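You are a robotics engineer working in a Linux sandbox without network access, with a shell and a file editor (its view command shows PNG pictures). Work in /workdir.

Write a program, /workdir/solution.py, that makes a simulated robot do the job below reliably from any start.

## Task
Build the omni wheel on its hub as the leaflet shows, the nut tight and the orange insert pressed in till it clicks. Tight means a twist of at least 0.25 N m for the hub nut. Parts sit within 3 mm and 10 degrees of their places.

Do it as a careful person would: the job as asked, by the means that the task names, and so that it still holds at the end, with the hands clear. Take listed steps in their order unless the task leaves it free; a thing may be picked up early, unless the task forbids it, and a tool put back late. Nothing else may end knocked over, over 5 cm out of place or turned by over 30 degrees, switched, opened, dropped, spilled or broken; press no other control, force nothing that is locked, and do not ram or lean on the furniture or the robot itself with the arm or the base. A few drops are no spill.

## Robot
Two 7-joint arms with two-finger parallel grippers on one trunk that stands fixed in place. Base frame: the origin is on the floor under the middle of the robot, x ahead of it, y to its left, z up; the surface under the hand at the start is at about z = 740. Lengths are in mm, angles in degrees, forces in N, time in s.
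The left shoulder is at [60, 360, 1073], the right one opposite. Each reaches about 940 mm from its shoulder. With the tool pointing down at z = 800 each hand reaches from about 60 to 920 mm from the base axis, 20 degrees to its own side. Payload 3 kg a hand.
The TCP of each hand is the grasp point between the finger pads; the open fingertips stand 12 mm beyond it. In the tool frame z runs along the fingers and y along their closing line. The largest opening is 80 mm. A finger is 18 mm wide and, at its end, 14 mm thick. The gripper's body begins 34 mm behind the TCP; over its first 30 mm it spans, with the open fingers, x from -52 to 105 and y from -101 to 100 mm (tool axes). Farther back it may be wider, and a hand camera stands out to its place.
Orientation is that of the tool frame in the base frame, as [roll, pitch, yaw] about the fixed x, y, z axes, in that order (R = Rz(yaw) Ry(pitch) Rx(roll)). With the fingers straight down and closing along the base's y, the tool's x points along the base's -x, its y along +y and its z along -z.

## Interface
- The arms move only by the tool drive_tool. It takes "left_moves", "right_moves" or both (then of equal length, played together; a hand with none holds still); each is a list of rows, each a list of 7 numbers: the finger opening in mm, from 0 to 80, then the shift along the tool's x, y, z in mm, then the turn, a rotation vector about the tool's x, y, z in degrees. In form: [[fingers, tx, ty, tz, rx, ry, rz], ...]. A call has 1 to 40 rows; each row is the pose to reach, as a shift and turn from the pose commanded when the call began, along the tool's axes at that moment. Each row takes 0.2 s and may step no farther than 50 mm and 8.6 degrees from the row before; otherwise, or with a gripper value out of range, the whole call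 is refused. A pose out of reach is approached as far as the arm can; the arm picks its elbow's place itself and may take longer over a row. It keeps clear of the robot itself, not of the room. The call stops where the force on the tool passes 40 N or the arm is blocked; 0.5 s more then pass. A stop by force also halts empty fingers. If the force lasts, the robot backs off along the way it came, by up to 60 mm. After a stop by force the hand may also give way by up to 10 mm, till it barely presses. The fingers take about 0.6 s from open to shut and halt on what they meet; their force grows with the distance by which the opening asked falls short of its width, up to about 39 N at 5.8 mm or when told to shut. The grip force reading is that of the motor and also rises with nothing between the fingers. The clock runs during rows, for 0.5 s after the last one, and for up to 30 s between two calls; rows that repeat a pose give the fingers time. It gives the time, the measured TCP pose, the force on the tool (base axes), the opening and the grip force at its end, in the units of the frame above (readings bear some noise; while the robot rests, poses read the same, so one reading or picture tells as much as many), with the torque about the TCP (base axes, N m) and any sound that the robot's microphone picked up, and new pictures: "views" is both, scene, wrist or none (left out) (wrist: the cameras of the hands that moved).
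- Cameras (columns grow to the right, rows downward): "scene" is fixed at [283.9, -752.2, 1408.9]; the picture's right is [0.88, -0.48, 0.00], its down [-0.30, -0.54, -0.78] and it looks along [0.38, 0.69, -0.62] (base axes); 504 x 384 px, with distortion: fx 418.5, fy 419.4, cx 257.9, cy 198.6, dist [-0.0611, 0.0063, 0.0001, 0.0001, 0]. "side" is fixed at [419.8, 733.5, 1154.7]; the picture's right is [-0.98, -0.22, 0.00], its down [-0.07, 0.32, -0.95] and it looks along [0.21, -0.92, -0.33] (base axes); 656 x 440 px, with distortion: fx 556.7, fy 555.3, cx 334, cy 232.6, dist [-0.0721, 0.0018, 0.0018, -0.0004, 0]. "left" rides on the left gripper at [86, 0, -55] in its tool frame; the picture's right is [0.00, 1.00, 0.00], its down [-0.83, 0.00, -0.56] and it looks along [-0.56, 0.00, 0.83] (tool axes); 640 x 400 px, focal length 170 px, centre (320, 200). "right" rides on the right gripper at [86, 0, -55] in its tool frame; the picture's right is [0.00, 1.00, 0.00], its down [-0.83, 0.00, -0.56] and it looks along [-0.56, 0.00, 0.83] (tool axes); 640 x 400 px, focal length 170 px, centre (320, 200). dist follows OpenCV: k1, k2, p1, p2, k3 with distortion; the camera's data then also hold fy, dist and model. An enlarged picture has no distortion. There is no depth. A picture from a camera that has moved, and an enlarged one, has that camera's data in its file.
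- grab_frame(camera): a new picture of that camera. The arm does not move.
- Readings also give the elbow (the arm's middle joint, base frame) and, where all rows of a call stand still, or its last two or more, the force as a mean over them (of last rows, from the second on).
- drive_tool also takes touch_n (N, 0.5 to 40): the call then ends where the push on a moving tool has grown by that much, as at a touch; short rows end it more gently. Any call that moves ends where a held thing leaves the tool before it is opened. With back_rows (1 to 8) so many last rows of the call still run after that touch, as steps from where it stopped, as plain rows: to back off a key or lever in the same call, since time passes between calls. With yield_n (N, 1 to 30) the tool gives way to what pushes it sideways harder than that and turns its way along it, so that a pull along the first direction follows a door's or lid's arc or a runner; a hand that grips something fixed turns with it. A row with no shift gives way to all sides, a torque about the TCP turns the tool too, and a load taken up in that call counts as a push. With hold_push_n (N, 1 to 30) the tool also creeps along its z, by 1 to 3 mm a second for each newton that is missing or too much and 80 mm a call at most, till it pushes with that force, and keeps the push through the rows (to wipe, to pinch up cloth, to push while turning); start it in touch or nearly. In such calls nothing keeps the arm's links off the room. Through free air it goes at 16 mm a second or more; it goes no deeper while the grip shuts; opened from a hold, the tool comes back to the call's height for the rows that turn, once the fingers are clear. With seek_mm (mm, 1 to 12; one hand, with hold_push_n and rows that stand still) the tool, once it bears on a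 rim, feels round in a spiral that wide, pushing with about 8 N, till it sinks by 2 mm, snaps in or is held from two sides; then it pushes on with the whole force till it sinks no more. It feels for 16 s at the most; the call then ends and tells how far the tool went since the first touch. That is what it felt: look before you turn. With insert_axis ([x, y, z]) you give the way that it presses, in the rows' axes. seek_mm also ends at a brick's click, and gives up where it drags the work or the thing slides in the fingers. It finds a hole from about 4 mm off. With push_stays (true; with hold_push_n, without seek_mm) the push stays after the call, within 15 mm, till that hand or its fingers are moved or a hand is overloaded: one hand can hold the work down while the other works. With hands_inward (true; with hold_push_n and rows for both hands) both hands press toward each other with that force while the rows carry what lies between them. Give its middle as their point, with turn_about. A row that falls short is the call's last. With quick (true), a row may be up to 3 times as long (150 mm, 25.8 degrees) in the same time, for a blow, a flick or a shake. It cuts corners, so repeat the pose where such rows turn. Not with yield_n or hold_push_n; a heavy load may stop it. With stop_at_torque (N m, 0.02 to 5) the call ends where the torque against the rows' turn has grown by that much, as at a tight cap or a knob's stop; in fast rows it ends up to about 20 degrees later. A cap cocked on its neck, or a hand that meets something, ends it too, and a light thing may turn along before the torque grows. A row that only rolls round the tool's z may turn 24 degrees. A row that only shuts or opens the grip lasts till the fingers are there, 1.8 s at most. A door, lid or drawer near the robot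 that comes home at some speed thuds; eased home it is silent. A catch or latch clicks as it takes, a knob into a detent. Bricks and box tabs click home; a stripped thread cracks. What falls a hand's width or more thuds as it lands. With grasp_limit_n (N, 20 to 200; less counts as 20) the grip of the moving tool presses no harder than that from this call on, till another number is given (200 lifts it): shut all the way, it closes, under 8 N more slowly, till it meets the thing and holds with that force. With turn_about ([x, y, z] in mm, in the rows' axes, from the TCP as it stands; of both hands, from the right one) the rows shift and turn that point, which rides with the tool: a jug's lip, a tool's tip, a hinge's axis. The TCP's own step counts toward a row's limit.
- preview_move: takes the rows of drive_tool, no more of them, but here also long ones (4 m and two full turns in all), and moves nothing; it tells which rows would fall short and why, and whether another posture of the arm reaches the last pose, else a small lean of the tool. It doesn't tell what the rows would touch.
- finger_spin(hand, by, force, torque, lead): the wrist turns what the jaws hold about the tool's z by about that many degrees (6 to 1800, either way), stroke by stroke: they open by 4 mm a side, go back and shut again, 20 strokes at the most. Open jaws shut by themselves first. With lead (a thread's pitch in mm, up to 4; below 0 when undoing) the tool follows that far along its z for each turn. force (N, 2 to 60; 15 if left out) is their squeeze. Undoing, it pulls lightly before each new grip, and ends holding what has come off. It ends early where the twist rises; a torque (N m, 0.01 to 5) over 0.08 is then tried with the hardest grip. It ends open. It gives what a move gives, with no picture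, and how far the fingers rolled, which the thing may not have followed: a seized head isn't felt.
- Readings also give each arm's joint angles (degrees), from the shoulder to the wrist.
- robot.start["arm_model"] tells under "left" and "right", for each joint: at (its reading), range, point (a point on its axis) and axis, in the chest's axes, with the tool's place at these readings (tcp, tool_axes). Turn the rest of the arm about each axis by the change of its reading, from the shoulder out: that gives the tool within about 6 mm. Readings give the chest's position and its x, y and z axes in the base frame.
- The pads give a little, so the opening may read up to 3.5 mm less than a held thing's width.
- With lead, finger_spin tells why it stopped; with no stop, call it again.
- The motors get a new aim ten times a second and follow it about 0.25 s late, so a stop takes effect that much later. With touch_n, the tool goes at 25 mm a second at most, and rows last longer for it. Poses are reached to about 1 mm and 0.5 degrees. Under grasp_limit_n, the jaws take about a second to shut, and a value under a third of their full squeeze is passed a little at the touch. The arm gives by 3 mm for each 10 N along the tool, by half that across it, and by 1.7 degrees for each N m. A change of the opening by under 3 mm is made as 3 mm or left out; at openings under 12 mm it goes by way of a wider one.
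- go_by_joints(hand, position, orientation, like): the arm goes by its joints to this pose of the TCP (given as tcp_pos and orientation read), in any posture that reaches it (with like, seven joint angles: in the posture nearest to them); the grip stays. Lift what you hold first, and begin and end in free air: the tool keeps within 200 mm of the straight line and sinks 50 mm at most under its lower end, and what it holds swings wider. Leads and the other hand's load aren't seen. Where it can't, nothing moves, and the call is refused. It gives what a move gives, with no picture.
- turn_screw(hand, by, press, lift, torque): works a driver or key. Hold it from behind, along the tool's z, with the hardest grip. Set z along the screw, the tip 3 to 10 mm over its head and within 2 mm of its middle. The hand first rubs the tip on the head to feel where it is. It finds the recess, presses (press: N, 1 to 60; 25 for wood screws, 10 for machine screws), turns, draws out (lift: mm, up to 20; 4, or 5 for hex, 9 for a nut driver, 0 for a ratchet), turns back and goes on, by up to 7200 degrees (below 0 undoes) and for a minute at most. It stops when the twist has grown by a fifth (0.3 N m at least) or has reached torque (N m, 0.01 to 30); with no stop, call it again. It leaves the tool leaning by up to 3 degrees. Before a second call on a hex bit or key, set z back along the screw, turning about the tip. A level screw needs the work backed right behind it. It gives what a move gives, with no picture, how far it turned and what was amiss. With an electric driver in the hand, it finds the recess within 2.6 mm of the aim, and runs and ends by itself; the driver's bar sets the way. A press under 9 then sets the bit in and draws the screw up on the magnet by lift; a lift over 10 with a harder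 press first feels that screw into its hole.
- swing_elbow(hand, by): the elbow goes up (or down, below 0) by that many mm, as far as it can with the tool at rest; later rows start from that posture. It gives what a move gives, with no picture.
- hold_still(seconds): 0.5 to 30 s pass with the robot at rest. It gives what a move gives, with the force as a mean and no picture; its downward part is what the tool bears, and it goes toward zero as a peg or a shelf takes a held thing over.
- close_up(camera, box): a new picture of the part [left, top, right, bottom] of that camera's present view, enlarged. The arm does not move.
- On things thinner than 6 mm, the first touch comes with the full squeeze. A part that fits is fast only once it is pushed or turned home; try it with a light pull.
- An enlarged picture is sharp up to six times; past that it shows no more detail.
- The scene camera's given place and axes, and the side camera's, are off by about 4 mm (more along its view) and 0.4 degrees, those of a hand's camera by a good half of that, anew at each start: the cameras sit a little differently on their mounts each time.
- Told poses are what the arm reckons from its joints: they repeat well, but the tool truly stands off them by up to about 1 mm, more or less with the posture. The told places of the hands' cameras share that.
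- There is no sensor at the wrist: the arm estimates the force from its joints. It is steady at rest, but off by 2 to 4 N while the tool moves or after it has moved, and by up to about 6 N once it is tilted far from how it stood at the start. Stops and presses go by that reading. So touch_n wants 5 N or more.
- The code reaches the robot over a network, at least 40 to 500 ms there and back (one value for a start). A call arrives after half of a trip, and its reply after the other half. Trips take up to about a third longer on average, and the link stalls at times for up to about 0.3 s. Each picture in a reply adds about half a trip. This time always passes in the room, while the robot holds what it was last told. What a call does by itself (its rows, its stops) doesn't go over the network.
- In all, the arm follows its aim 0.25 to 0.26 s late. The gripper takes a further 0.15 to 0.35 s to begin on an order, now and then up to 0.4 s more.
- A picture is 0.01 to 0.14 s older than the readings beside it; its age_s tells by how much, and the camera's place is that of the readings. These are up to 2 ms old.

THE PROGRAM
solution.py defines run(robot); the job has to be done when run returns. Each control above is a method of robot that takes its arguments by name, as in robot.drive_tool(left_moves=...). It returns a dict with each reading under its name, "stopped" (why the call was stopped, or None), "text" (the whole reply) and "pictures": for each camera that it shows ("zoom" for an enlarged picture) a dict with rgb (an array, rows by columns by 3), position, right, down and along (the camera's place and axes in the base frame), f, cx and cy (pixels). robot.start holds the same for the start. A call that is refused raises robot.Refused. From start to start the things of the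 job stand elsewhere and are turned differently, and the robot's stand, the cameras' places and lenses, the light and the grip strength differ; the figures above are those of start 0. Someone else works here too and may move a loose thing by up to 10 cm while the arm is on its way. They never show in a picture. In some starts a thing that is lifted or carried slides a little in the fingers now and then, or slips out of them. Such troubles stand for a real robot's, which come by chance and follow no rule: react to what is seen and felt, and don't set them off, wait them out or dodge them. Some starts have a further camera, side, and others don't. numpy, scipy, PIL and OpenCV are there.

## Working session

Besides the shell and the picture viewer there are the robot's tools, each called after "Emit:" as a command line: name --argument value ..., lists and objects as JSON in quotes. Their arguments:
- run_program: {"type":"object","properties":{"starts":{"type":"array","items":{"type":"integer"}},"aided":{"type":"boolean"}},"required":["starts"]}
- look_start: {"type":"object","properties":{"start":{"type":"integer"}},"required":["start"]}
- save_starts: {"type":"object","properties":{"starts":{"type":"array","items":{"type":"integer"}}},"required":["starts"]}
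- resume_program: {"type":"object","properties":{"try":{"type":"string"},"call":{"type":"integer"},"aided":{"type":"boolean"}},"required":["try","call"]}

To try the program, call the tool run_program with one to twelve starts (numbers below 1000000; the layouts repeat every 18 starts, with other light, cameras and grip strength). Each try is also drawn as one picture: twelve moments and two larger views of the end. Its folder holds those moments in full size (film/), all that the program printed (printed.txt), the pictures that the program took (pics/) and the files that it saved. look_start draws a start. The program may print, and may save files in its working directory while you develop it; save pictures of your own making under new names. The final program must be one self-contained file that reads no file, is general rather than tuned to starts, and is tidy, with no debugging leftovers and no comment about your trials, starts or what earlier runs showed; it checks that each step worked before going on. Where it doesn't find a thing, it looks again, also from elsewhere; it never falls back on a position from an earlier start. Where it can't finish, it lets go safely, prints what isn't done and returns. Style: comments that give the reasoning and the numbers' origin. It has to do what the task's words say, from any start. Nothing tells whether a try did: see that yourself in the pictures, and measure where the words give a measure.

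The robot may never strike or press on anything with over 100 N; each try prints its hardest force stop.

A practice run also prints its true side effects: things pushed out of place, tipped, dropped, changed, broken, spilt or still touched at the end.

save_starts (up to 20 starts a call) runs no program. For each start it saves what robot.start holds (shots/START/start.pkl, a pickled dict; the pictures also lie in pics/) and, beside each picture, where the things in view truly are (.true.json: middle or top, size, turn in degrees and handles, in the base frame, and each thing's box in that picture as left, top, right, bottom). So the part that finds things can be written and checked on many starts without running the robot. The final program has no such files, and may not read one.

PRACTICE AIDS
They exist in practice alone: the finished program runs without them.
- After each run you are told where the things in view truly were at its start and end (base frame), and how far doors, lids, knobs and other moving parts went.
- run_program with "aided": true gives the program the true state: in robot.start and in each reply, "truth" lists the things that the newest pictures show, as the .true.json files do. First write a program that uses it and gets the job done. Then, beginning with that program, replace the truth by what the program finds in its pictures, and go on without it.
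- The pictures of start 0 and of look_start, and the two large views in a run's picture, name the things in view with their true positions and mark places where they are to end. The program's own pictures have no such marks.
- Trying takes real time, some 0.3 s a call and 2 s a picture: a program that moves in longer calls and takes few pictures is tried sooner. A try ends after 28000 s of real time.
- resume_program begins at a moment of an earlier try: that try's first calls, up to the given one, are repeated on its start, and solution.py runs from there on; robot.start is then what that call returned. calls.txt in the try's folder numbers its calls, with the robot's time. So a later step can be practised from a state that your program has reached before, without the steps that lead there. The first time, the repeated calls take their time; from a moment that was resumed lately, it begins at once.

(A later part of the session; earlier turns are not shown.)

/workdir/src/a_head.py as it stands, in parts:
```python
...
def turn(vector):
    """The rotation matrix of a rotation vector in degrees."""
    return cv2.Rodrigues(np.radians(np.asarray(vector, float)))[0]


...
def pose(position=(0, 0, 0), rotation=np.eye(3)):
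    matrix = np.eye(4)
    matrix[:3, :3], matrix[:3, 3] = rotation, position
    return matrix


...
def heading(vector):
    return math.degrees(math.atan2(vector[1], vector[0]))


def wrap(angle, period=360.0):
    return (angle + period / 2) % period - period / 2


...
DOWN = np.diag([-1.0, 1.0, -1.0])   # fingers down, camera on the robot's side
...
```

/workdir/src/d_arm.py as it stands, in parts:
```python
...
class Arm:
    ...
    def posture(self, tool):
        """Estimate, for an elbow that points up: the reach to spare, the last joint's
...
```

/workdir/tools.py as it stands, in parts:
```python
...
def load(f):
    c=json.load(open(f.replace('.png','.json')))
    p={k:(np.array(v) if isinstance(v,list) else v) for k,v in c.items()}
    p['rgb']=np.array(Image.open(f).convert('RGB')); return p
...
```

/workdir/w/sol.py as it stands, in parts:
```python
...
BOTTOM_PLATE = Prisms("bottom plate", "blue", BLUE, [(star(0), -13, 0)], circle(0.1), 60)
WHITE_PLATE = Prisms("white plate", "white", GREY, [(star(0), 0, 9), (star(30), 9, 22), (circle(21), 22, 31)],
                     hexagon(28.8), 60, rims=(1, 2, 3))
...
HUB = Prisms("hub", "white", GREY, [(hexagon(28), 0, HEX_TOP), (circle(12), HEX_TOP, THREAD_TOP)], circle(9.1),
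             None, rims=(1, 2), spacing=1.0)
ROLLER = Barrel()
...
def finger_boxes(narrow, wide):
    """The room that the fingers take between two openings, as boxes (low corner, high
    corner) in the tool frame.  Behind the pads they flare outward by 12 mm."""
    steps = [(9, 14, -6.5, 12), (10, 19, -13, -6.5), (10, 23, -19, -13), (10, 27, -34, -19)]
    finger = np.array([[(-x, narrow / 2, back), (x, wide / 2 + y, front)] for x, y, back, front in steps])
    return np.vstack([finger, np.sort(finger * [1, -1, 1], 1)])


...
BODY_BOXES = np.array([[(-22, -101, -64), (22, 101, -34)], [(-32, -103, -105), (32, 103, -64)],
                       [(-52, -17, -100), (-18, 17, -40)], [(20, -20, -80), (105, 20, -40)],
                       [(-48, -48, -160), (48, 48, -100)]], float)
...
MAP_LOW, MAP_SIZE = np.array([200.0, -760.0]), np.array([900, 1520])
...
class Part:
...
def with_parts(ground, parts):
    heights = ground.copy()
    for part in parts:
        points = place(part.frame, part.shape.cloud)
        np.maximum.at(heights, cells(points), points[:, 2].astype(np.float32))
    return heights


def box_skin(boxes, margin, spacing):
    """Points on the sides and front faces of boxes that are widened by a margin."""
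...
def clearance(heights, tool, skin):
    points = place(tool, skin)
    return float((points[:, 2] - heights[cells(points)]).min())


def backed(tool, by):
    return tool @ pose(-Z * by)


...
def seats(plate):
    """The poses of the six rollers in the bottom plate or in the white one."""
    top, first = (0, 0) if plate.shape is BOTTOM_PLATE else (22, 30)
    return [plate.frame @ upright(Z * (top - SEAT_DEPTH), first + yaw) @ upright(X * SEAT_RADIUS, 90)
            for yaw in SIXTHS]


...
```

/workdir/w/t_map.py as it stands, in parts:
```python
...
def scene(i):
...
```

```bash
cd /workdir && cat src/f_job.py
```

```text
# --------------------------------------------------------- looking and moving

class Bench:
    """What is known of the table, and the moves that keep clear of it."""

    def __init__(self, robot):
        self.robot = robot
        self.arms = [Arm(robot, "left"), Arm(robot, "right")]
        self.parked = set()
        self.ground = np.full(MAP_SIZE, 830.0, np.float32)      # hub high, till it has been seen
        self.wheel = self.table = self.leaflet_foot = None
        self.loose, self.built = [], []
        self.surveys = 0

    def heights(self, without=None):
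        return with_parts(self.ground, [part for part in self.built + self.loose if part is not without])

    @property
    def plate(self):
        """The uppermost plate on the hub."""
        return [part for part in self.built if part.shape in (BOTTOM_PLATE, WHITE_PLATE, TOP_PLATE)][-1]

    def has(self, shape):
        return any(part.shape is shape for part in self.built)

    def fly(self, arm, goal):
        """Go up, across and down, no higher than needed: what slips then falls less far."""
        narrow, wide = sorted([round(arm.width), round(arm.opening)])
        skin = hand_skin(narrow, wide, 5.0)
        if arm.load:
            skin = np.vstack([skin, place(arm.grip.held, arm.load.shape.cloud[::25])])
        heights = self.heights()
        floor = 18 + max(tool[2, 3] - clearance(heights, tool, skin)
                         for tool in [arm.pose] + arm.sweep(arm.pose, goal))
        first, last = (shifted(tool, Z * max(0.0, floor - tool[2, 3])) for tool in (arm.pose, goal))
        # A pose is repeated at each corner, or the lagging arm would cut it.
        way = straight(arm.pose, first) + [first] + arm.sweep(first, last) + [last] + straight(last, goal)
        stopped = arm.drive(way)
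        if not stopped and arm.off(goal) > 3:
            stopped = arm.line(goal)
        if stopped or arm.off(goal) > 6:
            raise Trouble(f"the {arm.side} hand did not arrive: {stopped or 'it fell short'}")

    def park(self, arm):
        if arm not in self.parked:
            self.fly(arm, pointing_down([400, arm.sign * 480, 1050]))
            self.parked.add(arm)

    def make_way(self, arm):
        self.park(self.arms[arm is self.arms[0]])

    def travel(self, arm, goal):
        self.make_way(arm)
        self.parked.discard(arm)
        self.fly(arm, goal)

    def table_views(self):
        """Twelve pictures from 285 mm up, at about a pixel to the mm, cropped above the fingers.
        Every other survey stands a little elsewhere, to see behind things."""
        aside = 45 * (self.surveys % 2)
        self.surveys += 1
        views = []
        for arm in sorted(self.arms, key=lambda arm: arm in self.parked):
            for x, y in ((450, 110), (620, 110), (790, 110), (790, 340), (620, 340), (450, 340)):
                self.travel(arm, pointing_down([x - aside / 2, arm.sign * (y + aside), 970]))
                views.append(arm.picture([120, 0, 520, 250]))
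        return views

    def wheel_views(self, arm, stands):
        """Pictures of the wheel from 190 mm, for each (yaw, sideways lean, backward lean)."""
        centre = self.wheel[:3, 3] + Z * (self.plate.shape.top if self.built else 0)
        outward = unit((centre - arm.shoulder) * [1, 1, 0])
        views = []
        for yaw, sideways, backward in stands:
            lean = outward * sideways + np.cross(outward, Z) * backward
            tool = pointing_down(centre, heading(outward) + yaw, lean) @ pose([20, 0, -105])
            while arm.posture(tool)[0] < 20:
                tool = shifted(tool, -10 * outward)
            self.travel(arm, tool)
            views.append(arm.look(centre, 85))
        return views

    def find_hub(self, views):
        """Of the two blue stars, the higher one is the bottom plate on its hub."""
        stars = find(views, BOTTOM_PLATE, WORK_LOW, WORK_HIGH, 765, 4)
        frame = max((frame for frame, _ in stars), key=lambda frame: frame[2, 3], default=None)
        if frame is None or frame[2, 3] < 760:      # the top plate lies at about 750, this one at 773
            raise Trouble("the hub was not found")
        return frame

    def calibrate(self, views):
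        """Turned and leaned views of the one plate tell how each camera truly sits on its hand."""
        frames = []
        for arm in self.arms[::-1]:
            arm.opening = 80.0
            near = self.wheel_views(arm, ((80, 0, 15), (0, 24, 5), (0, -24, 5), (-80, 0, 15)))
            near += sorted((view for view in views if view.arm is arm),
                           key=lambda view: apart(view.camera, self.wheel))[:2]
            frame = self.wheel
            for reach in (9.0, 2.0):
                frame, share = fit(near, BOTTOM_PLATE, frame, (6, 6, 6, 1e-3, 1e-3, 3), reach, (3, 3, 3, .4, .4, .4))
            if share < SEEN:
                raise Trouble(f"the {arm.side} camera did not make out the bottom plate")
            frames.append(frame)
        self.wheel = pose((frames[0][:3, 3] + frames[1][:3, 3]) / 2, frames[0][:3, :3])
        self.table = self.wheel[2, 3] - HUB_HEIGHT
        self.built = [Part(HUB, self.wheel), Part(BOTTOM_PLATE, self.wheel)]

    def survey(self):
        """Look over the whole table, and find every part that is not yet in the wheel."""
        views = self.table_views()
        if not self.built:
            for arm in self.arms:
                arm.white = white_gains([view for view in views if view.arm is arm])
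            self.wheel = self.find_hub(views)
            self.calibrate(views)
        found = []
        for shape in GRIPS:
            if shape is ROLLER or not self.has(shape):
                resting = self.table - shape.bottom
                frames = find(views, shape, WORK_LOW, WORK_HIGH, resting + 2, 20 if shape is ROLLER else 3)
                found += [Part(shape, frame) for frame, _ in frames
                          if -4 < frame[2, 3] - resting < 24 and apart(frame, self.wheel) > 35
                          and not any(np.linalg.norm(frame[:3, 3] - part.frame[:3, 3]) < 12 for part in self.built)]
        ground = map_ground(views, self.wheel, found)
        # Red patches on a box are no rollers.  The lists are in the order of their scores.
        found = [part for part in found if ground[cells(part.middle)] < self.table + 30]
        self.loose = []
        for shape in GRIPS:
            self.loose += [part for part in found if part.shape is shape][:self.wanting(shape)]
        if self.leaflet_foot is None:
            self.leaflet_foot = 15 + max([part.middle[0] + part.shape.radius for part in self.loose]
                                         + [self.wheel[0, 3] + 2 * STAR_RADIUS])
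        self.ground = with_leaflet(ground, self.leaflet_foot, self.table)

    def wanting(self, shape):
        return (12 if shape is ROLLER else 1) - sum(part.shape is shape for part in self.built)

    def free_spots(self, part):
        """Poses on bare table that both arms reach, well away from the wheel and all else."""
        bare = (self.heights(part)[::4, ::4] < self.table + 2).astype(np.uint8)
        room = 4 * cv2.distanceTransform(bare, cv2.DIST_L2, 5)
        spots = np.stack(np.meshgrid(*map(np.arange, bare.shape), indexing="ij"), -1) * 4 + MAP_LOW
        score = np.minimum(room, part.shape.radius + 45) - 0.04 * np.linalg.norm(spots - part.middle[:2], axis=-1)
        for arm in self.arms:
            score[np.linalg.norm(spots - arm.shoulder[:2], axis=-1) > 760] = -np.inf
        score[(np.linalg.norm(spots - self.wheel[:2, 3], axis=-1) < 165) | (spots[..., 0] < 440)] = -np.inf
        frames = []
        for _ in range(3):
            best = spots[np.unravel_index(score.argmax(), score.shape)]
            score[np.linalg.norm(spots - best, axis=-1) < 70] = -np.inf
            yaws = (0, 45, 90, 135) if part.shape is ROLLER else (0,)
            frames += [upright([*best, self.table - part.shape.bottom], yaw) for yaw in yaws]
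        return frames


# ------------------------------------------------------------------ handling

class Handler(Bench):
    """Taking parts up and putting them down."""

    def __init__(self, robot):
        super().__init__(robot)
        self.unseen = []    # poses where the close look has failed
        self.moved = []     # poses where parts have been put down

    def choose(self, plans):
        """The cheapest plan that the robot's own preview accepts; a change of arms costs a little."""
        plans = sorted(plans, key=lambda plan: plan.cost + 0.5 * (plan.arm in self.parked))
        refused = []
        for plan in plans:
            arm = plan.arm
            if any(other.arm is arm and angle_between(other.pick, plan.pick) < 6
                   and angle_between(other.put, plan.put) < 6 for other in refused):
                continue
            self.make_way(arm)
            there = arm.sweep(arm.pose, plan.pick)
            if arm.reaches(there + arm.sweep(plan.pick, plan.put, arm.posture(plan.pick)[1])):
                return plan
            refused.append(plan)
            if len(refused) > 12:
                break
        return None

    def in_sight(self, tool, part):
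        """Whether the camera sees the part over what stands between."""
        eye = place(tool, CAMERA[:3, 3])
        line = part.middle + (eye - part.middle) * np.linspace(0.1, 1, 60)[:, None]
        return clearance(self.heights(part), np.eye(4), np.vstack([line, line - 9 * Z])) > 0

    def pick(self, plan):
        arm, part, grip = plan.arm, plan.part, plan.grip
        relative = inverse(part.frame) @ plan.pick
        stands = [shifted(backed(plan.pick, BACK_OFF), Z * rise) for rise in (35, 70, 110)]
        arm.opening = grip.opening
        self.travel(arm, next((tool for tool in stands if self.in_sight(tool, part)), stands[-1]))

        # The part may have been moved since the survey, so it is measured again from near.
        view = arm.look(part.middle, part.shape.radius + 14)
        frame, score = refine([view], part.shape, part.frame, lying_leeway(part.shape, 0.5))
        if score > SEEN:
            part.frame = frame
        elif not any(apart(part.frame, other) < 3 for other in self.unseen):
            self.unseen.append(part.frame)      # if a new survey finds it here again, that is trusted
            raise Trouble(f"the {part.shape.name} is no longer where it was")
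        tool = part.frame @ relative
        near = backed(tool, BACK_OFF)
        stopped = arm.line(shifted(near, Z * 20)) or arm.align(near, 0.8, touch_n=10, step=5)
        stopped = stopped or arm.line(tool, step=2.5, touch_n=7)
        if stopped and arm.off(tool) > 2.5:
            raise Trouble(f"the hand met something on its way down to the {part.shape.name}")
        arm.set_opening(0)
        # The pads give, so the opening reads up to 3.5 mm under the part's width.
        if not -4.5 < arm.width - grip.width < 2:
            arm.set_opening(grip.opening)
            raise Trouble(f"the fingers closed to {arm.width} mm on the {part.shape.name}")
        held = inverse(arm.pose) @ tool @ grip.held
        held[1, 3] = grip.held[1, 3]    # closing has centred it
        self.loose.remove(part)
        arm.load, arm.grip = part, dataclasses.replace(grip, held=held)

    def measure_held(self, arm):
        """Where the part truly sits between the fingers; it may have slid."""
        shape, guess = arm.load.shape, arm.pose @ arm.grip.held
        centre = place(guess, Z * (shape.bottom + shape.top) / 2)
        view = arm.look(centre + arm.pose[:3, 0] * shape.radius / 4, 0.65 * shape.radius + 12)
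        yaw = 5 if shape.period else 1e-3
        leeway = (2, 1, 1, 1e-3, 3, 3) if shape is ROLLER else (2, 2, 0.5, 1, 1, yaw)
        frame, score = refine([view], shape, guess, leeway, 4.0)
        if score < 0.65:
            wider = np.multiply(leeway, 4)
            slides = [pose([x, 0, z], turn(Y * pitch)) for x, z, pitch in itertools.product((-5, 0, 5), (0, 5), (-12, 0, 12))]
            frame, score = max([(frame, score)] + [refine([view], shape, arm.pose @ slide @ arm.grip.held, wider)
                                                   for slide in slides], key=lambda result: result[1])
        if score < SEEN:
            raise Trouble(f"the {shape.name} could not be made out in the hand")
        arm.grip.held = inverse(arm.pose) @ frame

    def let_go(self, arm):
        """Open a little, and back out along the fingers, then upward."""
        part = arm.load
        part.frame = arm.pose @ arm.grip.held
        arm.load = None
        arm.set_opening(release_opening(arm.grip))
        clear = backed(arm.pose, BACK_OFF)
        arm.drive(straight(arm.pose, clear, 4) + straight(clear, shifted(clear, Z * 20)))
        return part

    def set_down(self, arm):
        """Put what the hand holds on a free spot of the table."""
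        part, heights = arm.load, self.heights()
        options = [option for spot in self.free_spots(part) for option in
                   stances(arm, heights, part.shape, spot, arm.grip, LYING_ROLLS, release_opening(arm.grip))]
        if not options:
            raise Trouble(f"there is no place to put the {part.shape.name} down")
        tool = min(options, key=lambda option: option[0] + abs(arm.posture(option[1])[1] - arm.roll) / 250)[1]
        self.travel(arm, shifted(tool, Z * 18))
        arm.lower(19.5, 6)
        self.loose.append(self.let_go(arm))
        part.frame = upright([*part.frame[:2, 3], self.table - part.shape.bottom], heading(part.frame[:3, 0]))
        self.moved.append(part.frame)

    def move_aside(self, part):
        """Take a part to where it can be gripped in any way.  Tell whether that was possible."""
        if any(apart(part.frame, other) < 10 for other in self.moved):
            return False
        plan = self.choose(list_plans(self.arms, self.heights(part), part, self.free_spots(part)[::3], False))
        if plan:
            self.pick(plan)
            self.set_down(plan.arm)
        return plan is not None

    def plan_for(self, shape, goals):
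        """A plan that takes a loose part of this shape to one of the goals.  Parts near the wheel
        go first, to make room.  With no direct way, the part or its neighbours are moved first."""
        while True:
            parts = sorted((part for part in self.loose if part.shape is shape),
                           key=lambda part: apart(part.frame, self.wheel))
            if not parts:
                raise Trouble(f"no loose {shape.name} is in sight")
            plans = []
            for rank, part in enumerate(parts):
                for plan in list_plans(self.arms, self.heights(part), part, goals, True):
                    plan.cost += 0.7 * rank
                    plans.append(plan)
                if plans and min(plan.cost for plan in plans) < 3 + 0.7 * rank:
                    break
            plan = self.choose(plans)
            if plan:
                return plan
            nearness = {other: min(apart(other.frame, frame) for frame in [part.frame for part in parts] + goals)
                        for other in self.loose}
            in_the_way = sorted((other for other in self.loose if nearness[other] < 150), key=nearness.get)
            if not any(self.move_aside(part) for part in in_the_way):
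                raise Trouble(f"no grip takes a {shape.name} to the wheel")

    def clear_around(self, shapes):
        """Move parts away that the finished wheel would make hard to grip."""
        finished = [Part(shape, self.wheel @ pose(Z * level)) for shape, level in LEVEL.items()]
        finished += [Part(ROLLER, seat) for seat in seats(finished[0])]
        for part in list(self.loose):
            if part.shape in shapes and apart(part.frame, self.wheel) < 190:
                now = self.heights(part)
                cost_now, cost_later = (
                    min((grip.cost + cost for arm in self.arms for grip in GRIPS[part.shape] for cost, _ in
                         stances(arm, heights, part.shape, part.frame, grip, LYING_ROLLS, grip.opening)),
                        default=math.inf) for heights in (now, with_parts(now, finished)))
                if cost_later > cost_now + 2:
                    self.move_aside(part)


# ------------------------------------------------------------------ assembly

def seats(plate):
    """The poses of the six rollers in the bottom plate or in the white one."""
    top, first = (0, 0) if plate.shape is BOTTOM_PLATE else (22, 30)
    return [plate.frame @ upright(Z * (top - SEAT_DEPTH), first + yaw) @ upright(X * SEAT_RADIUS, 90)
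            for yaw in SIXTHS]


def is_seated(frame, seat):
    """A pin that rests on the plate beside its notch lifts the middle by 1.9 mm and tilts it by 6 degrees."""
    return np.linalg.norm(frame[:3, 3] - seat[:3, 3]) < 2.0 and abs(frame[:3, 0] @ seat[:3, 0]) > math.cos(math.radians(4))


class Builder(Handler):
    def empty_seats(self):
        return [seat for seat in seats(self.plate)
                if not any(np.linalg.norm(part.frame[:3, 3] - seat[:3, 3]) < 8 for part in self.built)]

    def measure_plate(self, arm):
        """The uppermost plate as this arm sees it from where it stands."""
        plate = self.plate
        view = arm.look(place(plate.frame, Z * min(plate.shape.top, 22)), 66)
        frame, score = refine([view], plate.shape, plate.frame, (2, 2, 1, 0.1, 0.1, 3), 3.0)
        if score < SEEN:
            raise Trouble(f"the {plate.shape.name} on the hub could not be made out")
        # The wheel doesn't shift, but a plate may turn on its hexagon.
        plate.frame = upright(plate.frame[:3, 3], heading(frame[:3, 0]))
        return Part(plate.shape, frame)

    def tool_for(self, arm, goal, planned):
        """The tool pose nearest the planned one that puts the part, as it is now held, at the goal."""
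        shape = arm.load.shape
        tool = min((goal @ turned @ inverse(arm.grip.held) for _, turned in likenesses(shape, SEAT_ROLLS)),
                   key=lambda tool: angle_between(tool, planned))
        if clearance(self.heights(), tool, hand_skin(arm.grip.width - 2, release_opening(arm.grip), 0.0)) < -1:
            raise Trouble(f"the {shape.name} has slid too far in the fingers")
        return tool

    def seat_roller(self):
        plan = self.plan_for(ROLLER, self.empty_seats())
        arm = plan.arm
        self.pick(plan)
        self.travel(arm, shifted(plan.put, Z * 22))
        # The barrel has 0.65 mm of play at each end, about what sight and arm achieve; where it
        # lands on the plate, it is tried a little to either side.
        entry = SEAT_DEPTH + ROLLER.END + 1.5
        for attempt, (along, across) in enumerate(((0, 0), (0, 0), (0.6, 0), (-0.6, 0), (0, 0.8), (0, -0.8),
                                                   (1.2, 0), (-1.2, 0))):
            if attempt < 2:
                self.measure_held(arm)
                seat = min(seats(self.measure_plate(arm)), key=lambda seat: apart(seat, plan.goal))
            tool = self.tool_for(arm, seat @ pose([along, across, 0]), plan.put)
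            arm.align(shifted(tool, Z * entry), 0.22)
            arm.lower(arm.pose[2, 3] - tool[2, 3] + 0.5, 5)
            if arm.pose[2, 3] - tool[2, 3] < 2.2:
                break
            arm.line(shifted(tool, Z * (22 if attempt == 0 else entry + 1)), step=5)
        else:
            raise Trouble("a roller did not go into its seat")
        part = self.let_go(arm)
        frame, score = refine([arm.look(seat[:3, 3], 32)], ROLLER, seat, (2, 2, 1, 1e-3, 8, 8), 4.0)
        if score < SEEN or not is_seated(frame, seat):
            self.loose.append(part)
            raise Trouble("a roller does not lie right in its seat")
        self.built.append(Part(ROLLER, plan.goal))

    def inspect_rollers(self, arm):
        """See which seats are filled, and take any other roller on the wheel for a loose one."""
        views = self.wheel_views(arm, ((70, 0, 10), (-70, 0, 10)))
        plate = self.plate
        plate.frame = upright(plate.frame[:3, 3], heading(
            fit(views, plate.shape, plate.frame, (1, 1, 1, 1e-3, 1e-3, 3), 4.0)[0][:3, 0]))
        places = seats(plate)
        level = places[0][2, 3]
        self.built = [part for part in self.built if part.shape is not ROLLER or part.frame[2, 3] < level - 8]
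        for seat in places:
            frame, score = refine(views, ROLLER, seat, (2, 2, 2, 1e-3, 8, 8), 4.0)
            if score > SEEN and is_seated(frame, seat):
                self.built.append(Part(ROLLER, seat))
        centre = self.wheel[:2, 3]
        return [Part(ROLLER, frame) for frame, _ in find(views, ROLLER, centre - 66, centre + 66, level + 5, 9)
                if frame[2, 3] > level - 10
                and not any(np.linalg.norm(frame[:3, 3] - part.frame[:3, 3]) < 10 for part in self.built)]

    def fetch(self, shape):
        """Measure the wheel from the posture that will place the part, fetch the part, and hold it
        over the hub.  Gives the arm, the part's goal and the tool pose for it."""
        plan = self.plan_for(shape, [pose(self.wheel[:3, 3] + Z * LEVEL[shape], self.plate.frame[:3, :3])])
        arm = plan.arm
        arm.opening = 80.0
        self.travel(arm, shifted(plan.put, Z * (THREAD_TOP - LEVEL[shape] + 25)))
        seen = self.measure_plate(arm)
        goal = upright(place(seen.frame, Z * (LEVEL[shape] - LEVEL.get(seen.shape, 0))), heading(seen.frame[:3, 0]))
        if shape in (NUT, INSERT):      # these go by the hub's own top, not by a plate that has play on it
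            view = arm.look(place(self.wheel, Z * THREAD_TOP), 22)
            hub, score = refine([view], HUB, goal @ pose(-Z * LEVEL[shape]), (1, 1, 0.2, 1e-3, 1e-3, 1e-3), 1.5)
            if score > SEEN:
                goal[:2, 3] = hub[:2, 3]
        self.pick(plan)
        rise = Z * (THREAD_TOP - LEVEL[shape] + 8)
        self.travel(arm, shifted(plan.put, rise))
        self.measure_held(arm)
        return arm, goal, self.tool_for(arm, goal, plan.put)

    def confirm(self, arm, shape, goal, within):
        """Enter the part as built if it is seen in its place."""
        view = arm.look(place(goal, Z * shape.top / 2), shape.radius + 8)
        frame, score = refine([view], shape, goal, (0.7, 0.7, 3, 2, 2, 4 if shape.period else 1e-3), 4.0)
        if score < SEEN or abs(frame[2, 3] - goal[2, 3]) > within or tilt_of(frame) > 3:
            raise Trouble(f"the {shape.name} does not sit in its place")
        self.built.append(Part(shape, upright(self.wheel[:3, 3] + Z * LEVEL[shape], heading(frame[:3, 0]))))

    def work_down(self, arm, tool, start, enough, nudges):
        """Lower the part from start mm over its place till it is within enough of it.  Where it
        catches, lift it a little and try again, shifted and turned by each nudge in turn."""
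        centre = tool @ arm.grip.held
        for x, y, yaw in nudges:
            target = centre @ upright([x, y, 0], yaw) @ inverse(centre) @ tool
            arm.align(shifted(target, Z * start), 0.25)
            arm.lower(arm.pose[2, 3] - tool[2, 3] + 1, 6)
            if arm.pose[2, 3] - tool[2, 3] < enough:
                return
            start = arm.pose[2, 3] - tool[2, 3] + 2
        raise Trouble(f"the {arm.load.shape.name} caught on the hub")

    def mount_plate(self, shape):
        arm, goal, tool = self.fetch(shape)
        # It has 0.4 mm of play on the hexagon, and its gaps must pass all six rollers' ends.
        nudges = [(0, 0, 0), (0, 0, 0)] + [(0, 0, yaw) for yaw in (0.6, -0.6, 1.2, -1.2)] + [
            (*(0.6 * around(angle)[:2]), 0) for angle in SIXTHS]
        self.work_down(arm, tool, HEX_TOP - LEVEL[shape] + 11, 2.0, nudges)
        self.let_go(arm)
        arm.line(shifted(arm.pose, Z * 25))
        self.confirm(arm, shape, goal, 2.0)

    def mount_nut(self):
        arm, goal, tool = self.fetch(NUT)
        # The nut slips some 5 mm over the thread's top before the thread takes it.
        self.work_down(arm, tool, THREAD_TOP - LEVEL[NUT] + 2, 6.0,
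                       [(0, 0, 0)] + [(*around(angle)[:2], 0) for angle in SIXTHS])
        arm.load = None
        for _ in range(4):
            reply = arm.read(self.robot.finger_spin(hand=arm.side, by=720, force=20, torque=NUT_TORQUE, lead=1.5))
            if "torque asked for" in (reply["stopped"] or ""):
                break
        else:
            raise Trouble("the nut does not get tight")
        arm.opening = arm.width
        arm.line(shifted(arm.pose, Z * 45))
        self.confirm(arm, NUT, goal, 1.5)

    def mount_insert(self):
        arm, goal, tool = self.fetch(INSERT)
        arm.align(shifted(tool, Z * 9), 0.2)
        for force in (22, 28):
            arm.lower(arm.pose[2, 3] - tool[2, 3] + 12, force)
            if arm.heard:
                break
        else:
            raise Trouble("the insert did not click")
        self.let_go(arm)
        self.confirm(arm, INSERT, goal, 2.0)

    def next_step(self):
        """Do the next thing on the leaflet; tell whether there was any."""
        if not self.has(TOP_PLATE) and self.empty_seats():
            self.seat_roller()
        elif not self.has(WHITE_PLATE):
            self.clear_around((ROLLER, TOP_PLATE, NUT, INSERT))
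            self.mount_plate(WHITE_PLATE)
        elif not self.has(TOP_PLATE):
            self.mount_plate(TOP_PLATE)
        elif not self.has(NUT):
            self.mount_nut()
        elif not self.has(INSERT):
            self.mount_insert()
        else:
            return False
        return True

    def free_hands(self):
        """Put down what is still held, and rise clear."""
        for arm in self.arms:
            if arm.load and arm.width < arm.grip.width - 6:
                arm.load = None
            if arm.load:
                self.set_down(arm)
            elif arm.pose[2, 3] < 900:
                arm.line(backed(arm.pose, BACK_OFF), step=5)

    def take_stock(self):
        self.free_hands()
        strays = []
        if self.built and not self.has(TOP_PLATE):
            strays = self.inspect_rollers(min(self.arms, key=lambda arm: arm in self.parked))
        self.survey()
        self.loose = strays + [part for part in self.loose
                               if all(np.linalg.norm(part.middle - stray.middle) > 12 for stray in strays)]


NUT_TORQUE = 0.4


def run(robot):
    builder = Builder(robot)
    for _ in range(10):
        try:
            builder.take_stock()
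            while builder.next_step():
                pass
            break
        except Trouble as trouble:
            print("Looking again, since", trouble)
    builder.free_hands()
    for arm in builder.arms:
        builder.park(arm)
    missing = [f"{builder.wanting(shape)} x {shape.name}" for shape in GRIPS if builder.wanting(shape)]
    print("Not in the wheel: " + ", ".join(missing) if missing else "The wheel is built.")
```

View /workdir/start0/pics/000_scene.png

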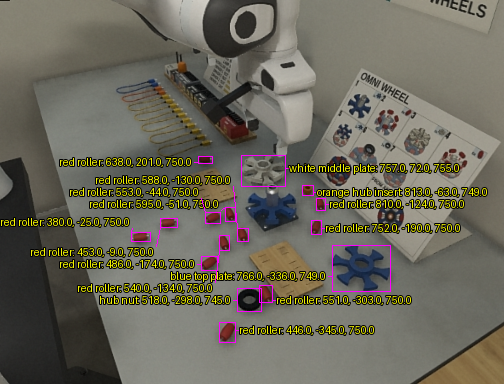

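```bash
cd /workdir/w && cat dev.py t_plan.py t_map.py truth.py; ls ../data ../runs | head -100
```

```text
import sys,pickle,glob,time; sys.path[:0]=['/workdir','/workdir/w']
src=''.join(open(f).read() for f in sorted(glob.glob('/workdir/src/*.py')))
open('/workdir/w/sol.py','w').write(src)
from sol import *
from truth import truth
from PIL import Image
np.set_printoptions(precision=2,suppress=True,linewidth=170)
class FA:
    def __init__(s,side): s.side=side; s.mount=np.eye(4); s.white=np.ones(3)
def mkviews(D,arms=None):
    arms=arms or {s:FA(s) for s in('left','right')}; V=[]
    for d in D:
        a=arms[d['side']]; a.pose=d['tool']; a.width=d['width']; V.append(View(d['pic'],a))
    return V,arms
def survey_views(i):
    V,arms=mkviews(pickle.load(open(f'/workdir/data/survey{i}.pkl','rb')))
    for a in arms.values(): a.white=white_gains([v for v in V if v.arm is a])
    return V,arms
def draw(view,items,im=None):
    im=view.rgb.copy() if im is None else im
    for shape,frame in items:
        tc=inverse(view.camera)@frame; P,_,_=shape.edges(inverse(tc)[:3,3]); ok=view.shows(place(frame,P))
        for u,o in zip(view.project(place(tc,P)),ok): cv2.circle(im,(int(round(u[0]*4)),int(round(u[1]*4))),4,(0,255,0) if o else (255,0,255),-1,cv2.LINE_AA,2)
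    return im
def sheet(ims,cols=3,f='/workdir/w/m.png'):
    ims=list(ims)
    while len(ims)%cols: ims.append(ims[0]*0)
    Image.fromarray(np.vstack([np.hstack(ims[i:i+cols]) for i in range(0,len(ims),cols)])).save(f)
from t_map import *
import sol
S={s.name:s for s in GRIPS}
class R0:
    def __init__(s,i): s.start=pickle.load(open(f'/workdir/shots/{i}/start.pkl','rb'))
def desc(p):
    ax=p.grip.held[:3,0]; return f"{p.arm.side[0]}{p.cost:.1f}"
class Sim(Builder):
    def choose(s,plans): return min(plans,key=lambda p:p.cost,default=None)
    def pick(s,plan): s.loose.remove(plan.part); plan.arm.load=plan.part; s.last=plan
    def set_down(s,arm):
        p=arm.load; print(f"[aside {p.shape.name} {p.frame[:2,3].round()} {desc(s.last)} {'' if s.last.grip.final else 'nf'}]",end=' '); p.frame=s.last.goal; s.loose.append(p); s.moved.append(p.frame); arm.load=None
    def do(s,shape,goals):
        plan=s.plan_for(shape,goals); s.pick(plan); plan.arm.load=None; s.built.append(Part(shape,plan.goal)); print((shape.name[0].upper() if shape is not ROLLER else '')+desc(plan),end=' ')
    def seat_roller(s): s.do(ROLLER,s.empty_seats())
    def mount_plate(s,shape): s.do(shape,[s.wheel@pose(Z*LEVEL[shape])])
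    def mount_nut(s): s.mount_plate(NUT)
    def mount_insert(s): s.mount_plate(INSERT)
for i in map(int,sys.argv[1:]):
    t0=time.time(); wheel,parts,g=scene(i); b=Sim(R0(i)); b.wheel=wheel; b.table=740.; b.built=[Part(HUB,wheel),Part(BOTTOM_PLATE,wheel)]
    b.loose=[Part(S[n],f.copy()) for n,f in parts]
    b.ground=with_leaflet(g,15+max(p.middle[0]+p.shape.radius for p in b.loose),740.)
    print(i,end=': ')
    try:
        while b.next_step(): pass
    except Trouble as e: print('TROUBLE',e,[ (p.shape.name,p.frame[:2,3]) for p in b.loose][:3],[s[:2,3]-wheel[:2,3] for s in b.empty_seats()])
    print('t',round(time.time()-t0))
from dev import *
def scene(i):
    try: return pickle.load(open(f'/workdir/data/scene{i}.pkl','rb'))
    except FileNotFoundError: pass
    V,arms=survey_views(i)
    b=find(V,BOTTOM_PLATE,WORK_LOW,WORK_HIGH,765,4); wheel=max(b,key=lambda r:r[0][2,3])[0]
    wheel[2,3]=773.3
    parts=[]
    for t in truth(i):
        n=t['name']; c=np.array(t['centre'],float)
        if 'roller' in n: parts.append(('roller',upright(c,t['yaw']+90)))
        elif 'nut' in n: parts.append(('nut',upright([*c[:2],740])))
        elif 'insert' in n: parts.append(('insert',upright([*c[:2],740],t['yaw'])))
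        elif 'white' in n: parts.append(('white plate',upright([*c[:2],740],t['yaw'])))
        else: parts.append(('top plate',upright([*c[:2],740],t['yaw'])))
    S={s.name:s for s in GRIPS}
    g=map_ground(V,wheel,[Part(S[n],f) for n,f in parts])
    pickle.dump((wheel,parts,g),open(f'/workdir/data/scene{i}.pkl','wb')); return wheel,parts,g
if __name__=='__main__':
    ims=[]; S={s.name:s for s in GRIPS}
    for i in range(18):
        wheel,parts,g=scene(i); print(i,wheel[:3,3],round(heading(wheel[:3,0])))
        H=with_parts(g,[Part(S[n],f) for n,f in parts]+[Part(BOTTOM_PLATE,wheel),Part(HUB,wheel)])
        im=cv2.applyColorMap(np.clip((H-740)*4.5,0,255).astype(np.uint8),cv2.COLORMAP_TURBO)[::-1,::-1,::-1][130:780,100:-100]
        im=cv2.resize(im,None,fx=1/3,fy=1/3,interpolation=cv2.INTER_AREA); cv2.putText(im,str(i),(5,200),0,.7,(255,255,0),2); ims.append(im)
    sheet(ims,4)
import re,glob,pickle,json,numpy as np
def truth(i):
    out={}
    for f in glob.glob(f'/workdir/shots/{i%18}/**/*.true.json',recursive=True):
        d=json.load(open(f)); d=d if isinstance(d,list) else d.get('things',d)
        for t in d: out[(t['name'],tuple(t['centre']))]=t
    return list(out.values())
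../data:
scene0.pkl
scene1.pkl
scene10.pkl
scene11.pkl
scene12.pkl
scene13.pkl
scene14.pkl
scene15.pkl
scene16.pkl
scene17.pkl
scene2.pkl
scene3.pkl
scene4.pkl
scene5.pkl
scene6.pkl
scene7.pkl
scene8.pkl
scene9.pkl
survey0.pkl
survey1.pkl
survey10.pkl
survey11.pkl
survey12.pkl
survey13.pkl
survey14.pkl
survey15.pkl
survey16.pkl
survey17.pkl
survey2.pkl
survey3.pkl
survey4.pkl
survey5.pkl
survey6.pkl
survey7.pkl
survey8.pkl
survey9.pkl

../runs:
002_start0
003_start0
004_start0
005_start0
006_start0
007_start0
008_start0
009_start0
010_start0
011_start0
012_start0
013_start0
013_start1
013_start2
013_start3
013_start4
013_start5
013_start6
013_start7
013_start8
014_start10
014_start11
014_start12
014_start13
014_start14
014_start15
014_start16
014_start17
014_start9
015_start10
015_start14
```

```bash
cd /workdir/w && cat > t_seat.py <<'EOF'
from t_map import *
class R0:
    def __init__(s,i): s.start=pickle.load(open(f'/workdir/shots/{i}/start.pkl','rb'))
i=int(sys.argv[1]); level=int(sys.argv[2]); ang=float(sys.argv[3])
wheel,parts,g=scene(i); print(wheel[:3,3],heading(wheel[:3,0]))
arms=[Arm(R0(i),s) for s in('left','right')]
print([a.shoulder for a in arms])
built=[Part(HUB,wheel),Part(BOTTOM_PLATE,wheel)]
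if level:
    built+=[Part(ROLLER,s) for s in seats(built[1])]; built.append(Part(WHITE_PLATE,wheel))
plate=built[-1]
seat=min(seats(plate),key=lambda s:abs(wrap(heading(s[:3,3]-wheel[:3,3])-ang)))
print(seat[:3,3]-wheel[:3,3])
H=with_parts(np.full(MAP_SIZE,740,np.float32),built)
for depth in (6.5,8.5):
  for roll in (26,22,18,14,10,5,0):
    row=[]
    for pitch in (-29,-15,0,15,29):
        tool0=backed(pose([0,0,0],DOWN@turn(Y*pitch)),depth)
        best=None
        for end in (0,180):
            tool=seat@pose(rotation=turn(X*roll)@turn(Z*end))@tool0
            fc=clearance(H,tool,box_skin(finger_boxes(18,25),1.0,2.5)); bc=clearance(H,tool,box_skin(BODY_BOXES,5,8.0)+4*Z)
            for a in arms:
                sp,r,sw=a.posture(tool); free=min(r-a.roll_range[0],a.roll_range[1]-r)
                c=(min(sp,free*3,fc*30,bc*30),f"{a.side[0]}{end//180} f{fc:4.1f} b{bc:4.0f} sp{sp:4.0f} fr{free:3.0f}")
                if best is None or c[0]>best[0]: best=c
        row.append(best[1])
    print(depth,f"{roll:2d}",' | '.join(row))
EOF
python t_seat.py 0 1 0; python t_seat.py 10 1 0;  python t_seat.py 0 0 30
```

```text
[687.9  -88.94 773.3 ] 30.16428482521547
[array([  60.1,  360.1, 1073. ]), array([  60.1, -359.9, 1073. ])]
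[51.7   0.15 19.9 ]
6.5 26 l1 f-3.4 b  23 sp -36 fr142 | r1 f-1.8 b  30 sp -42 fr  9 | r0 f 1.4 b  33 sp -22 fr137 | r0 f-1.8 b  30 sp -42 fr139 | l0 f-3.4 b  23 sp -36 fr  6
6.5 22 l1 f-2.9 b  23 sp -25 fr141 | r0 f-0.3 b  28 sp  13 fr131 | r0 f 0.4 b  27 sp  -7 fr138 | r1 f-0.3 b  28 sp  13 fr 17 | l0 f-2.9 b  23 sp -25 fr  7
6.5 18 l1 f-4.3 b  23 sp -14 fr139 | l1 f-1.9 b  24 sp -38 fr145 | r0 f-1.1 b  26 sp   8 fr137 | l0 f-1.9 b  24 sp -38 fr  3 | l0 f-4.3 b  23 sp -14 fr  9
6.5 14 l1 f-6.0 b  19 sp  -2 fr138 | l1 f-3.7 b  18 sp -25 fr145 | l0 f-2.6 b  19 sp -54 fr -1 | l0 f-3.7 b  18 sp -25 fr  3 | l0 f-6.0 b  19 sp  -2 fr 10
6.5 10 l1 f-7.3 b  17 sp   8 fr133 | l1 f-5.5 b  15 sp -13 fr144 | l0 f-4.0 b  16 sp -41 fr -2 | l0 f-5.5 b  15 sp -13 fr  4 | l0 f-7.3 b  17 sp   8 fr 15
6.5  5 l1 f-9.5 b  13 sp  20 fr128 | l1 f-7.8 b  13 sp   2 fr143 | l0 f-5.8 b  13 sp -25 fr -3 | l0 f-7.8 b  13 sp   2 fr  5 | l0 f-9.5 b  13 sp  20 fr 20
6.5  0 l1 f-11.8 b   8 sp  32 fr125 | l1 f-10.0 b   7 sp  16 fr141 | l0 f-7.6 b   7 sp -10 fr -5 | l0 f-10.0 b   7 sp  16 fr  7 | l0 f-11.8 b   8 sp  32 fr 23
8.5 26 l1 f-1.9 b  25 sp -37 fr142 | r0 f 1.0 b  34 sp  -1 fr135 | r0 f 3.2 b  35 sp -22 fr137 | r1 f 1.0 b  34 sp  -1 fr 13 | l0 f-1.9 b  25 sp -37 fr  6
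8.5 22 r0 f-0.3 b  25 sp  29 fr123 | r0 f 0.8 b  30 sp  13 fr132 | r0 f 3.1 b  29 sp  -7 fr138 | r1 f 0.8 b  30 sp  13 fr 16 | r1 f-0.3 b  25 sp  29 fr 25
8.5 18 l1 f-1.9 b  25 sp -13 fr139 | r1 f-0.8 b  25 sp -13 fr  7 | r0 f 0.8 b  26 sp   8 fr137 | r0 f-0.8 b  25 sp -13 fr141 | l0 f-1.9 b  25 sp -13 fr  9
8.5 14 l1 f-3.7 b  23 sp  -2 fr138 | l1 f-2.4 b  20 sp -25 fr145 | r0 f-0.6 b  21 sp  23 fr137 | l0 f-2.4 b  20 sp -25 fr  3 | l0 f-3.7 b  23 sp  -2 fr 10
8.5 10 l1 f-5.5 b  18 sp   8 fr133 | l1 f-4.0 b  17 sp -13 fr144 | l0 f-2.0 b  18 sp -41 fr -2 | l0 f-4.0 b  17 sp -13 fr  4 | l0 f-5.5 b  18 sp   8 fr 15
8.5  5 l1 f-7.8 b  14 sp  20 fr128 | l1 f-5.9 b  15 sp   2 fr143 | l0 f-3.8 b  15 sp -25 fr -3 | l0 f-5.9 b  15 sp   2 fr  5 | l0 f-7.8 b  14 sp  20 fr 20
8.5  0 l1 f-10.0 b  10 sp  32 fr125 | l1 f-8.1 b   9 sp  16 fr141 | l0 f-5.6 b   9 sp -10 fr -5 | l0 f-8.1 b   9 sp  16 fr  7 | l0 f-10.0 b  10 sp  32 fr 23
[736.54   8.66 773.3 ] 30.185195093203706
[array([  60. ,  359.8, 1073. ]), array([  60. , -360.2, 1073. ])]
[51.7   0.17 19.9 ]
6.5 26 r0 f-3.4 b  23 sp -54 fr137 | l1 f-1.8 b  32 sp -70 fr139 | l0 f 0.3 b  36 sp -95 fr  7 | l0 f-1.8 b  32 sp -70 fr  9 | r1 f-3.4 b  23 sp -54 fr 11
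6.5 22 r0 f-2.6 b  23 sp -42 fr136 | l1 f-1.2 b  27 sp -56 fr139 | l0 f 0.4 b  27 sp -81 fr  6 | l0 f-1.2 b  27 sp -56 fr  9 | r1 f-2.6 b  23 sp -42 fr 12
6.5 18 l1 f-3.5 b  23 sp -23 fr133 | l1 f-1.9 b  27 sp -43 fr138 | l0 f-1.1 b  26 sp -66 fr  6 | l0 f-1.9 b  27 sp -43 fr 10 | l0 f-3.5 b  23 sp -23 fr 15
6.5 14 l1 f-5.4 b  19 sp -11 fr132 | l1 f-3.7 b  18 sp -29 fr138 | l0 f-2.6 b  19 sp -52 fr  6 | l0 f-3.7 b  18 sp -29 fr 10 | l0 f-5.4 b  19 sp -11 fr 16
6.5 10 l1 f-7.3 b  17 sp   1 fr129 | l0 f-5.5 b  15 sp -63 fr  1 | l0 f-4.0 b  17 sp -38 fr  5 | l1 f-5.5 b  15 sp -63 fr147 | l0 f-7.3 b  17 sp   1 fr 19
6.5  5 l0 f-9.5 b  16 sp -73 fr -4 | l0 f-7.8 b  13 sp -46 fr -1 | l0 f-5.8 b  11 sp -21 fr  4 | l1 f-7.8 b  13 sp -46 fr149 | l1 f-9.5 b  16 sp -73 fr152
6.5  0 l0 f-11.8 b   8 sp -58 fr -7 | l0 f-10.0 b   7 sp -30 fr -3 | l0 f-7.6 b   7 sp  -4 fr  3 | l1 f-10.0 b   7 sp -30 fr151 | l1 f-11.8 b   8 sp -58 fr155
8.5 26 r0 f-1.9 b  25 sp -54 fr137 | l1 f 0.5 b  34 sp -71 fr139 | l0 f 3.2 b  35 sp -96 fr  7 | l0 f 0.5 b  34 sp -71 fr  9 | r1 f-1.9 b  25 sp -54 fr 11
8.5 22 l1 f-1.3 b  25 sp -36 fr135 | l1 f 0.8 b  30 sp -57 fr139 | l0 f 2.2 b  29 sp -81 fr  6 | l0 f 0.8 b  30 sp -57 fr  9 | l0 f-1.3 b  25 sp -36 fr 13
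8.5 18 l1 f-1.9 b  25 sp -23 fr133 | l1 f-0.8 b  25 sp -43 fr138 | l0 f 0.8 b  28 sp -67 fr  6 | l0 f-0.8 b  25 sp -43 fr 10 | l0 f-1.9 b  25 sp -23 fr 15
8.5 14 l1 f-3.7 b  23 sp -11 fr132 | r0 f-1.8 b  22 sp -36 fr138 | l0 f-0.6 b  21 sp -52 fr  6 | r1 f-1.8 b  22 sp -36 fr 10 | l0 f-3.7 b  23 sp -11 fr 16
8.5 10 l0 f-5.5 b  18 sp -89 fr -1 | l0 f-3.6 b  17 sp -64 fr  1 | l0 f-2.0 b  18 sp -38 fr  5 | l1 f-3.6 b  17 sp -64 fr147 | l1 f-5.5 b  18 sp -89 fr149
8.5  5 l0 f-7.8 b  14 sp -73 fr -4 | l0 f-5.9 b  15 sp -47 fr -1 | l0 f-3.8 b  14 sp -21 fr  4 | l1 f-5.9 b  15 sp -47 fr149 | l1 f-7.8 b  14 sp -73 fr152
8.5  0 l0 f-10.0 b  10 sp -58 fr -7 | l0 f-8.1 b   9 sp -30 fr -3 | l0 f-5.6 b   9 sp  -4 fr  3 | l1 f-8.1 b   9 sp -30 fr151 | l1 f-10.0 b  10 sp -58 fr155
[687.9  -88.94 773.3 ] 30.16428482521547
[array([  60.1,  360.1, 1073. ]), array([  60.1, -359.9, 1073. ])]
[44.7  25.98 -2.1 ]
6.5 26 l1 f-0.9 b   2 sp  36 fr149 | l1 f 1.8 b  10 sp   3 fr162 | r0 f 1.8 b  11 sp -33 fr114 | r0 f 1.8 b  10 sp -27 fr115 | l0 f-0.9 b   2 sp  36 fr -1
6.5 22 l1 f-2.6 b   7 sp  42 fr148 | l1 f-0.0 b   5 sp  11 fr164 | r0 f 0.4 b   5 sp -17 fr114 | r0 f-0.0 b   5 sp -11 fr116 | l0 f-2.6 b   9 sp  42 fr  0
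6.5 18 l1 f-4.3 b   3 sp  48 fr147 | l1 f-1.9 b   6 sp  18 fr164 | l0 f-1.1 b   4 sp -26 fr -6 | l0 f-1.9 b   6 sp  18 fr-16 | l0 f-4.3 b   3 sp  48 fr  1
6.5 14 l1 f-5.4 b   1 sp  54 fr146 | l1 f-3.7 b  -4 sp  25 fr163 | l0 f-2.6 b  -3 sp -18 fr -5 | l0 f-3.7 b  -4 sp  25 fr-15 | l0 f-5.4 b   1 sp  54 fr  2
6.5 10 l1 f-7.3 b  -5 sp  60 fr146 | l1 f-5.5 b  -7 sp  32 fr162 | l0 f-4.0 b  -6 sp -10 fr -3 | l0 f-5.5 b  -7 sp  32 fr-14 | l0 f-7.3 b  -5 sp  60 fr  2
6.5  5 l1 f-13.0 b  -9 sp  66 fr146 | l1 f-13.9 b  -9 sp  41 fr160 | l0 f-12.8 b -11 sp  -1 fr -1 | l0 f-13.9 b  -9 sp  41 fr-12 | l0 f-13.0 b  -9 sp  66 fr  2
6.5  0 l1 f-24.6 b -14 sp  73 fr146 | l1 f-26.2 b -15 sp  49 fr156 | l0 f-25.6 b -15 sp   7 fr  1 | l0 f-26.2 b -15 sp  49 fr -8 | l0 f-24.6 b -14 sp  73 fr  2
8.5 26 l1 f 0.7 b   3 sp  36 fr149 | l1 f 2.5 b  12 sp   3 fr163 | r0 f 4.7 b  13 sp -34 fr114 | r0 f 2.5 b  12 sp -27 fr115 | l0 f 0.7 b   3 sp  36 fr -1
8.5 22 l1 f-1.0 b   8 sp  43 fr148 | l1 f 0.8 b   8 sp  11 fr164 | r0 f 2.2 b   7 sp -18 fr114 | r0 f 0.8 b   8 sp -12 fr116 | l0 f-1.0 b  10 sp  43 fr  0
8.5 18 l1 f-2.6 b   4 sp  49 fr147 | r0 f-0.0 b   3 sp  -8 fr110 | r0 f 0.8 b   6 sp  -2 fr113 | r1 f-0.0 b   3 sp  -8 fr 38 | l0 f-2.6 b   4 sp  49 fr  1
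8.5 14 r0 f-3.7 b   1 sp  -2 fr105 | r0 f-1.8 b   0 sp   7 fr107 | l0 f-0.6 b  -1 sp -18 fr -5 | r1 f-1.8 b   0 sp   7 fr 41 | r1 f-3.7 b   1 sp  -2 fr 43
8.5 10 l1 f-5.5 b  -4 sp  61 fr146 | l1 f-4.0 b  -5 sp  33 fr162 | l0 f-2.0 b  -4 sp -10 fr -3 | l0 f-4.0 b  -5 sp  33 fr-14 | l0 f-5.5 b  -4 sp  61 fr  2
8.5  5 l1 f-11.3 b  -8 sp  67 fr145 | l1 f-12.0 b  -7 sp  41 fr160 | l0 f-10.8 b  -9 sp  -1 fr -1 | l0 f-12.0 b  -7 sp  41 fr-12 | l0 f-11.3 b  -8 sp  67 fr  3
8.5  0 l1 f-21.7 b -12 sp  74 fr146 | l1 f-23.6 b -13 sp  49 fr156 | l0 f-23.6 b -13 sp   8 fr  1 | l0 f-23.6 b -13 sp  49 fr -8 | l0 f-21.7 b -12 sp  74 fr  2
```

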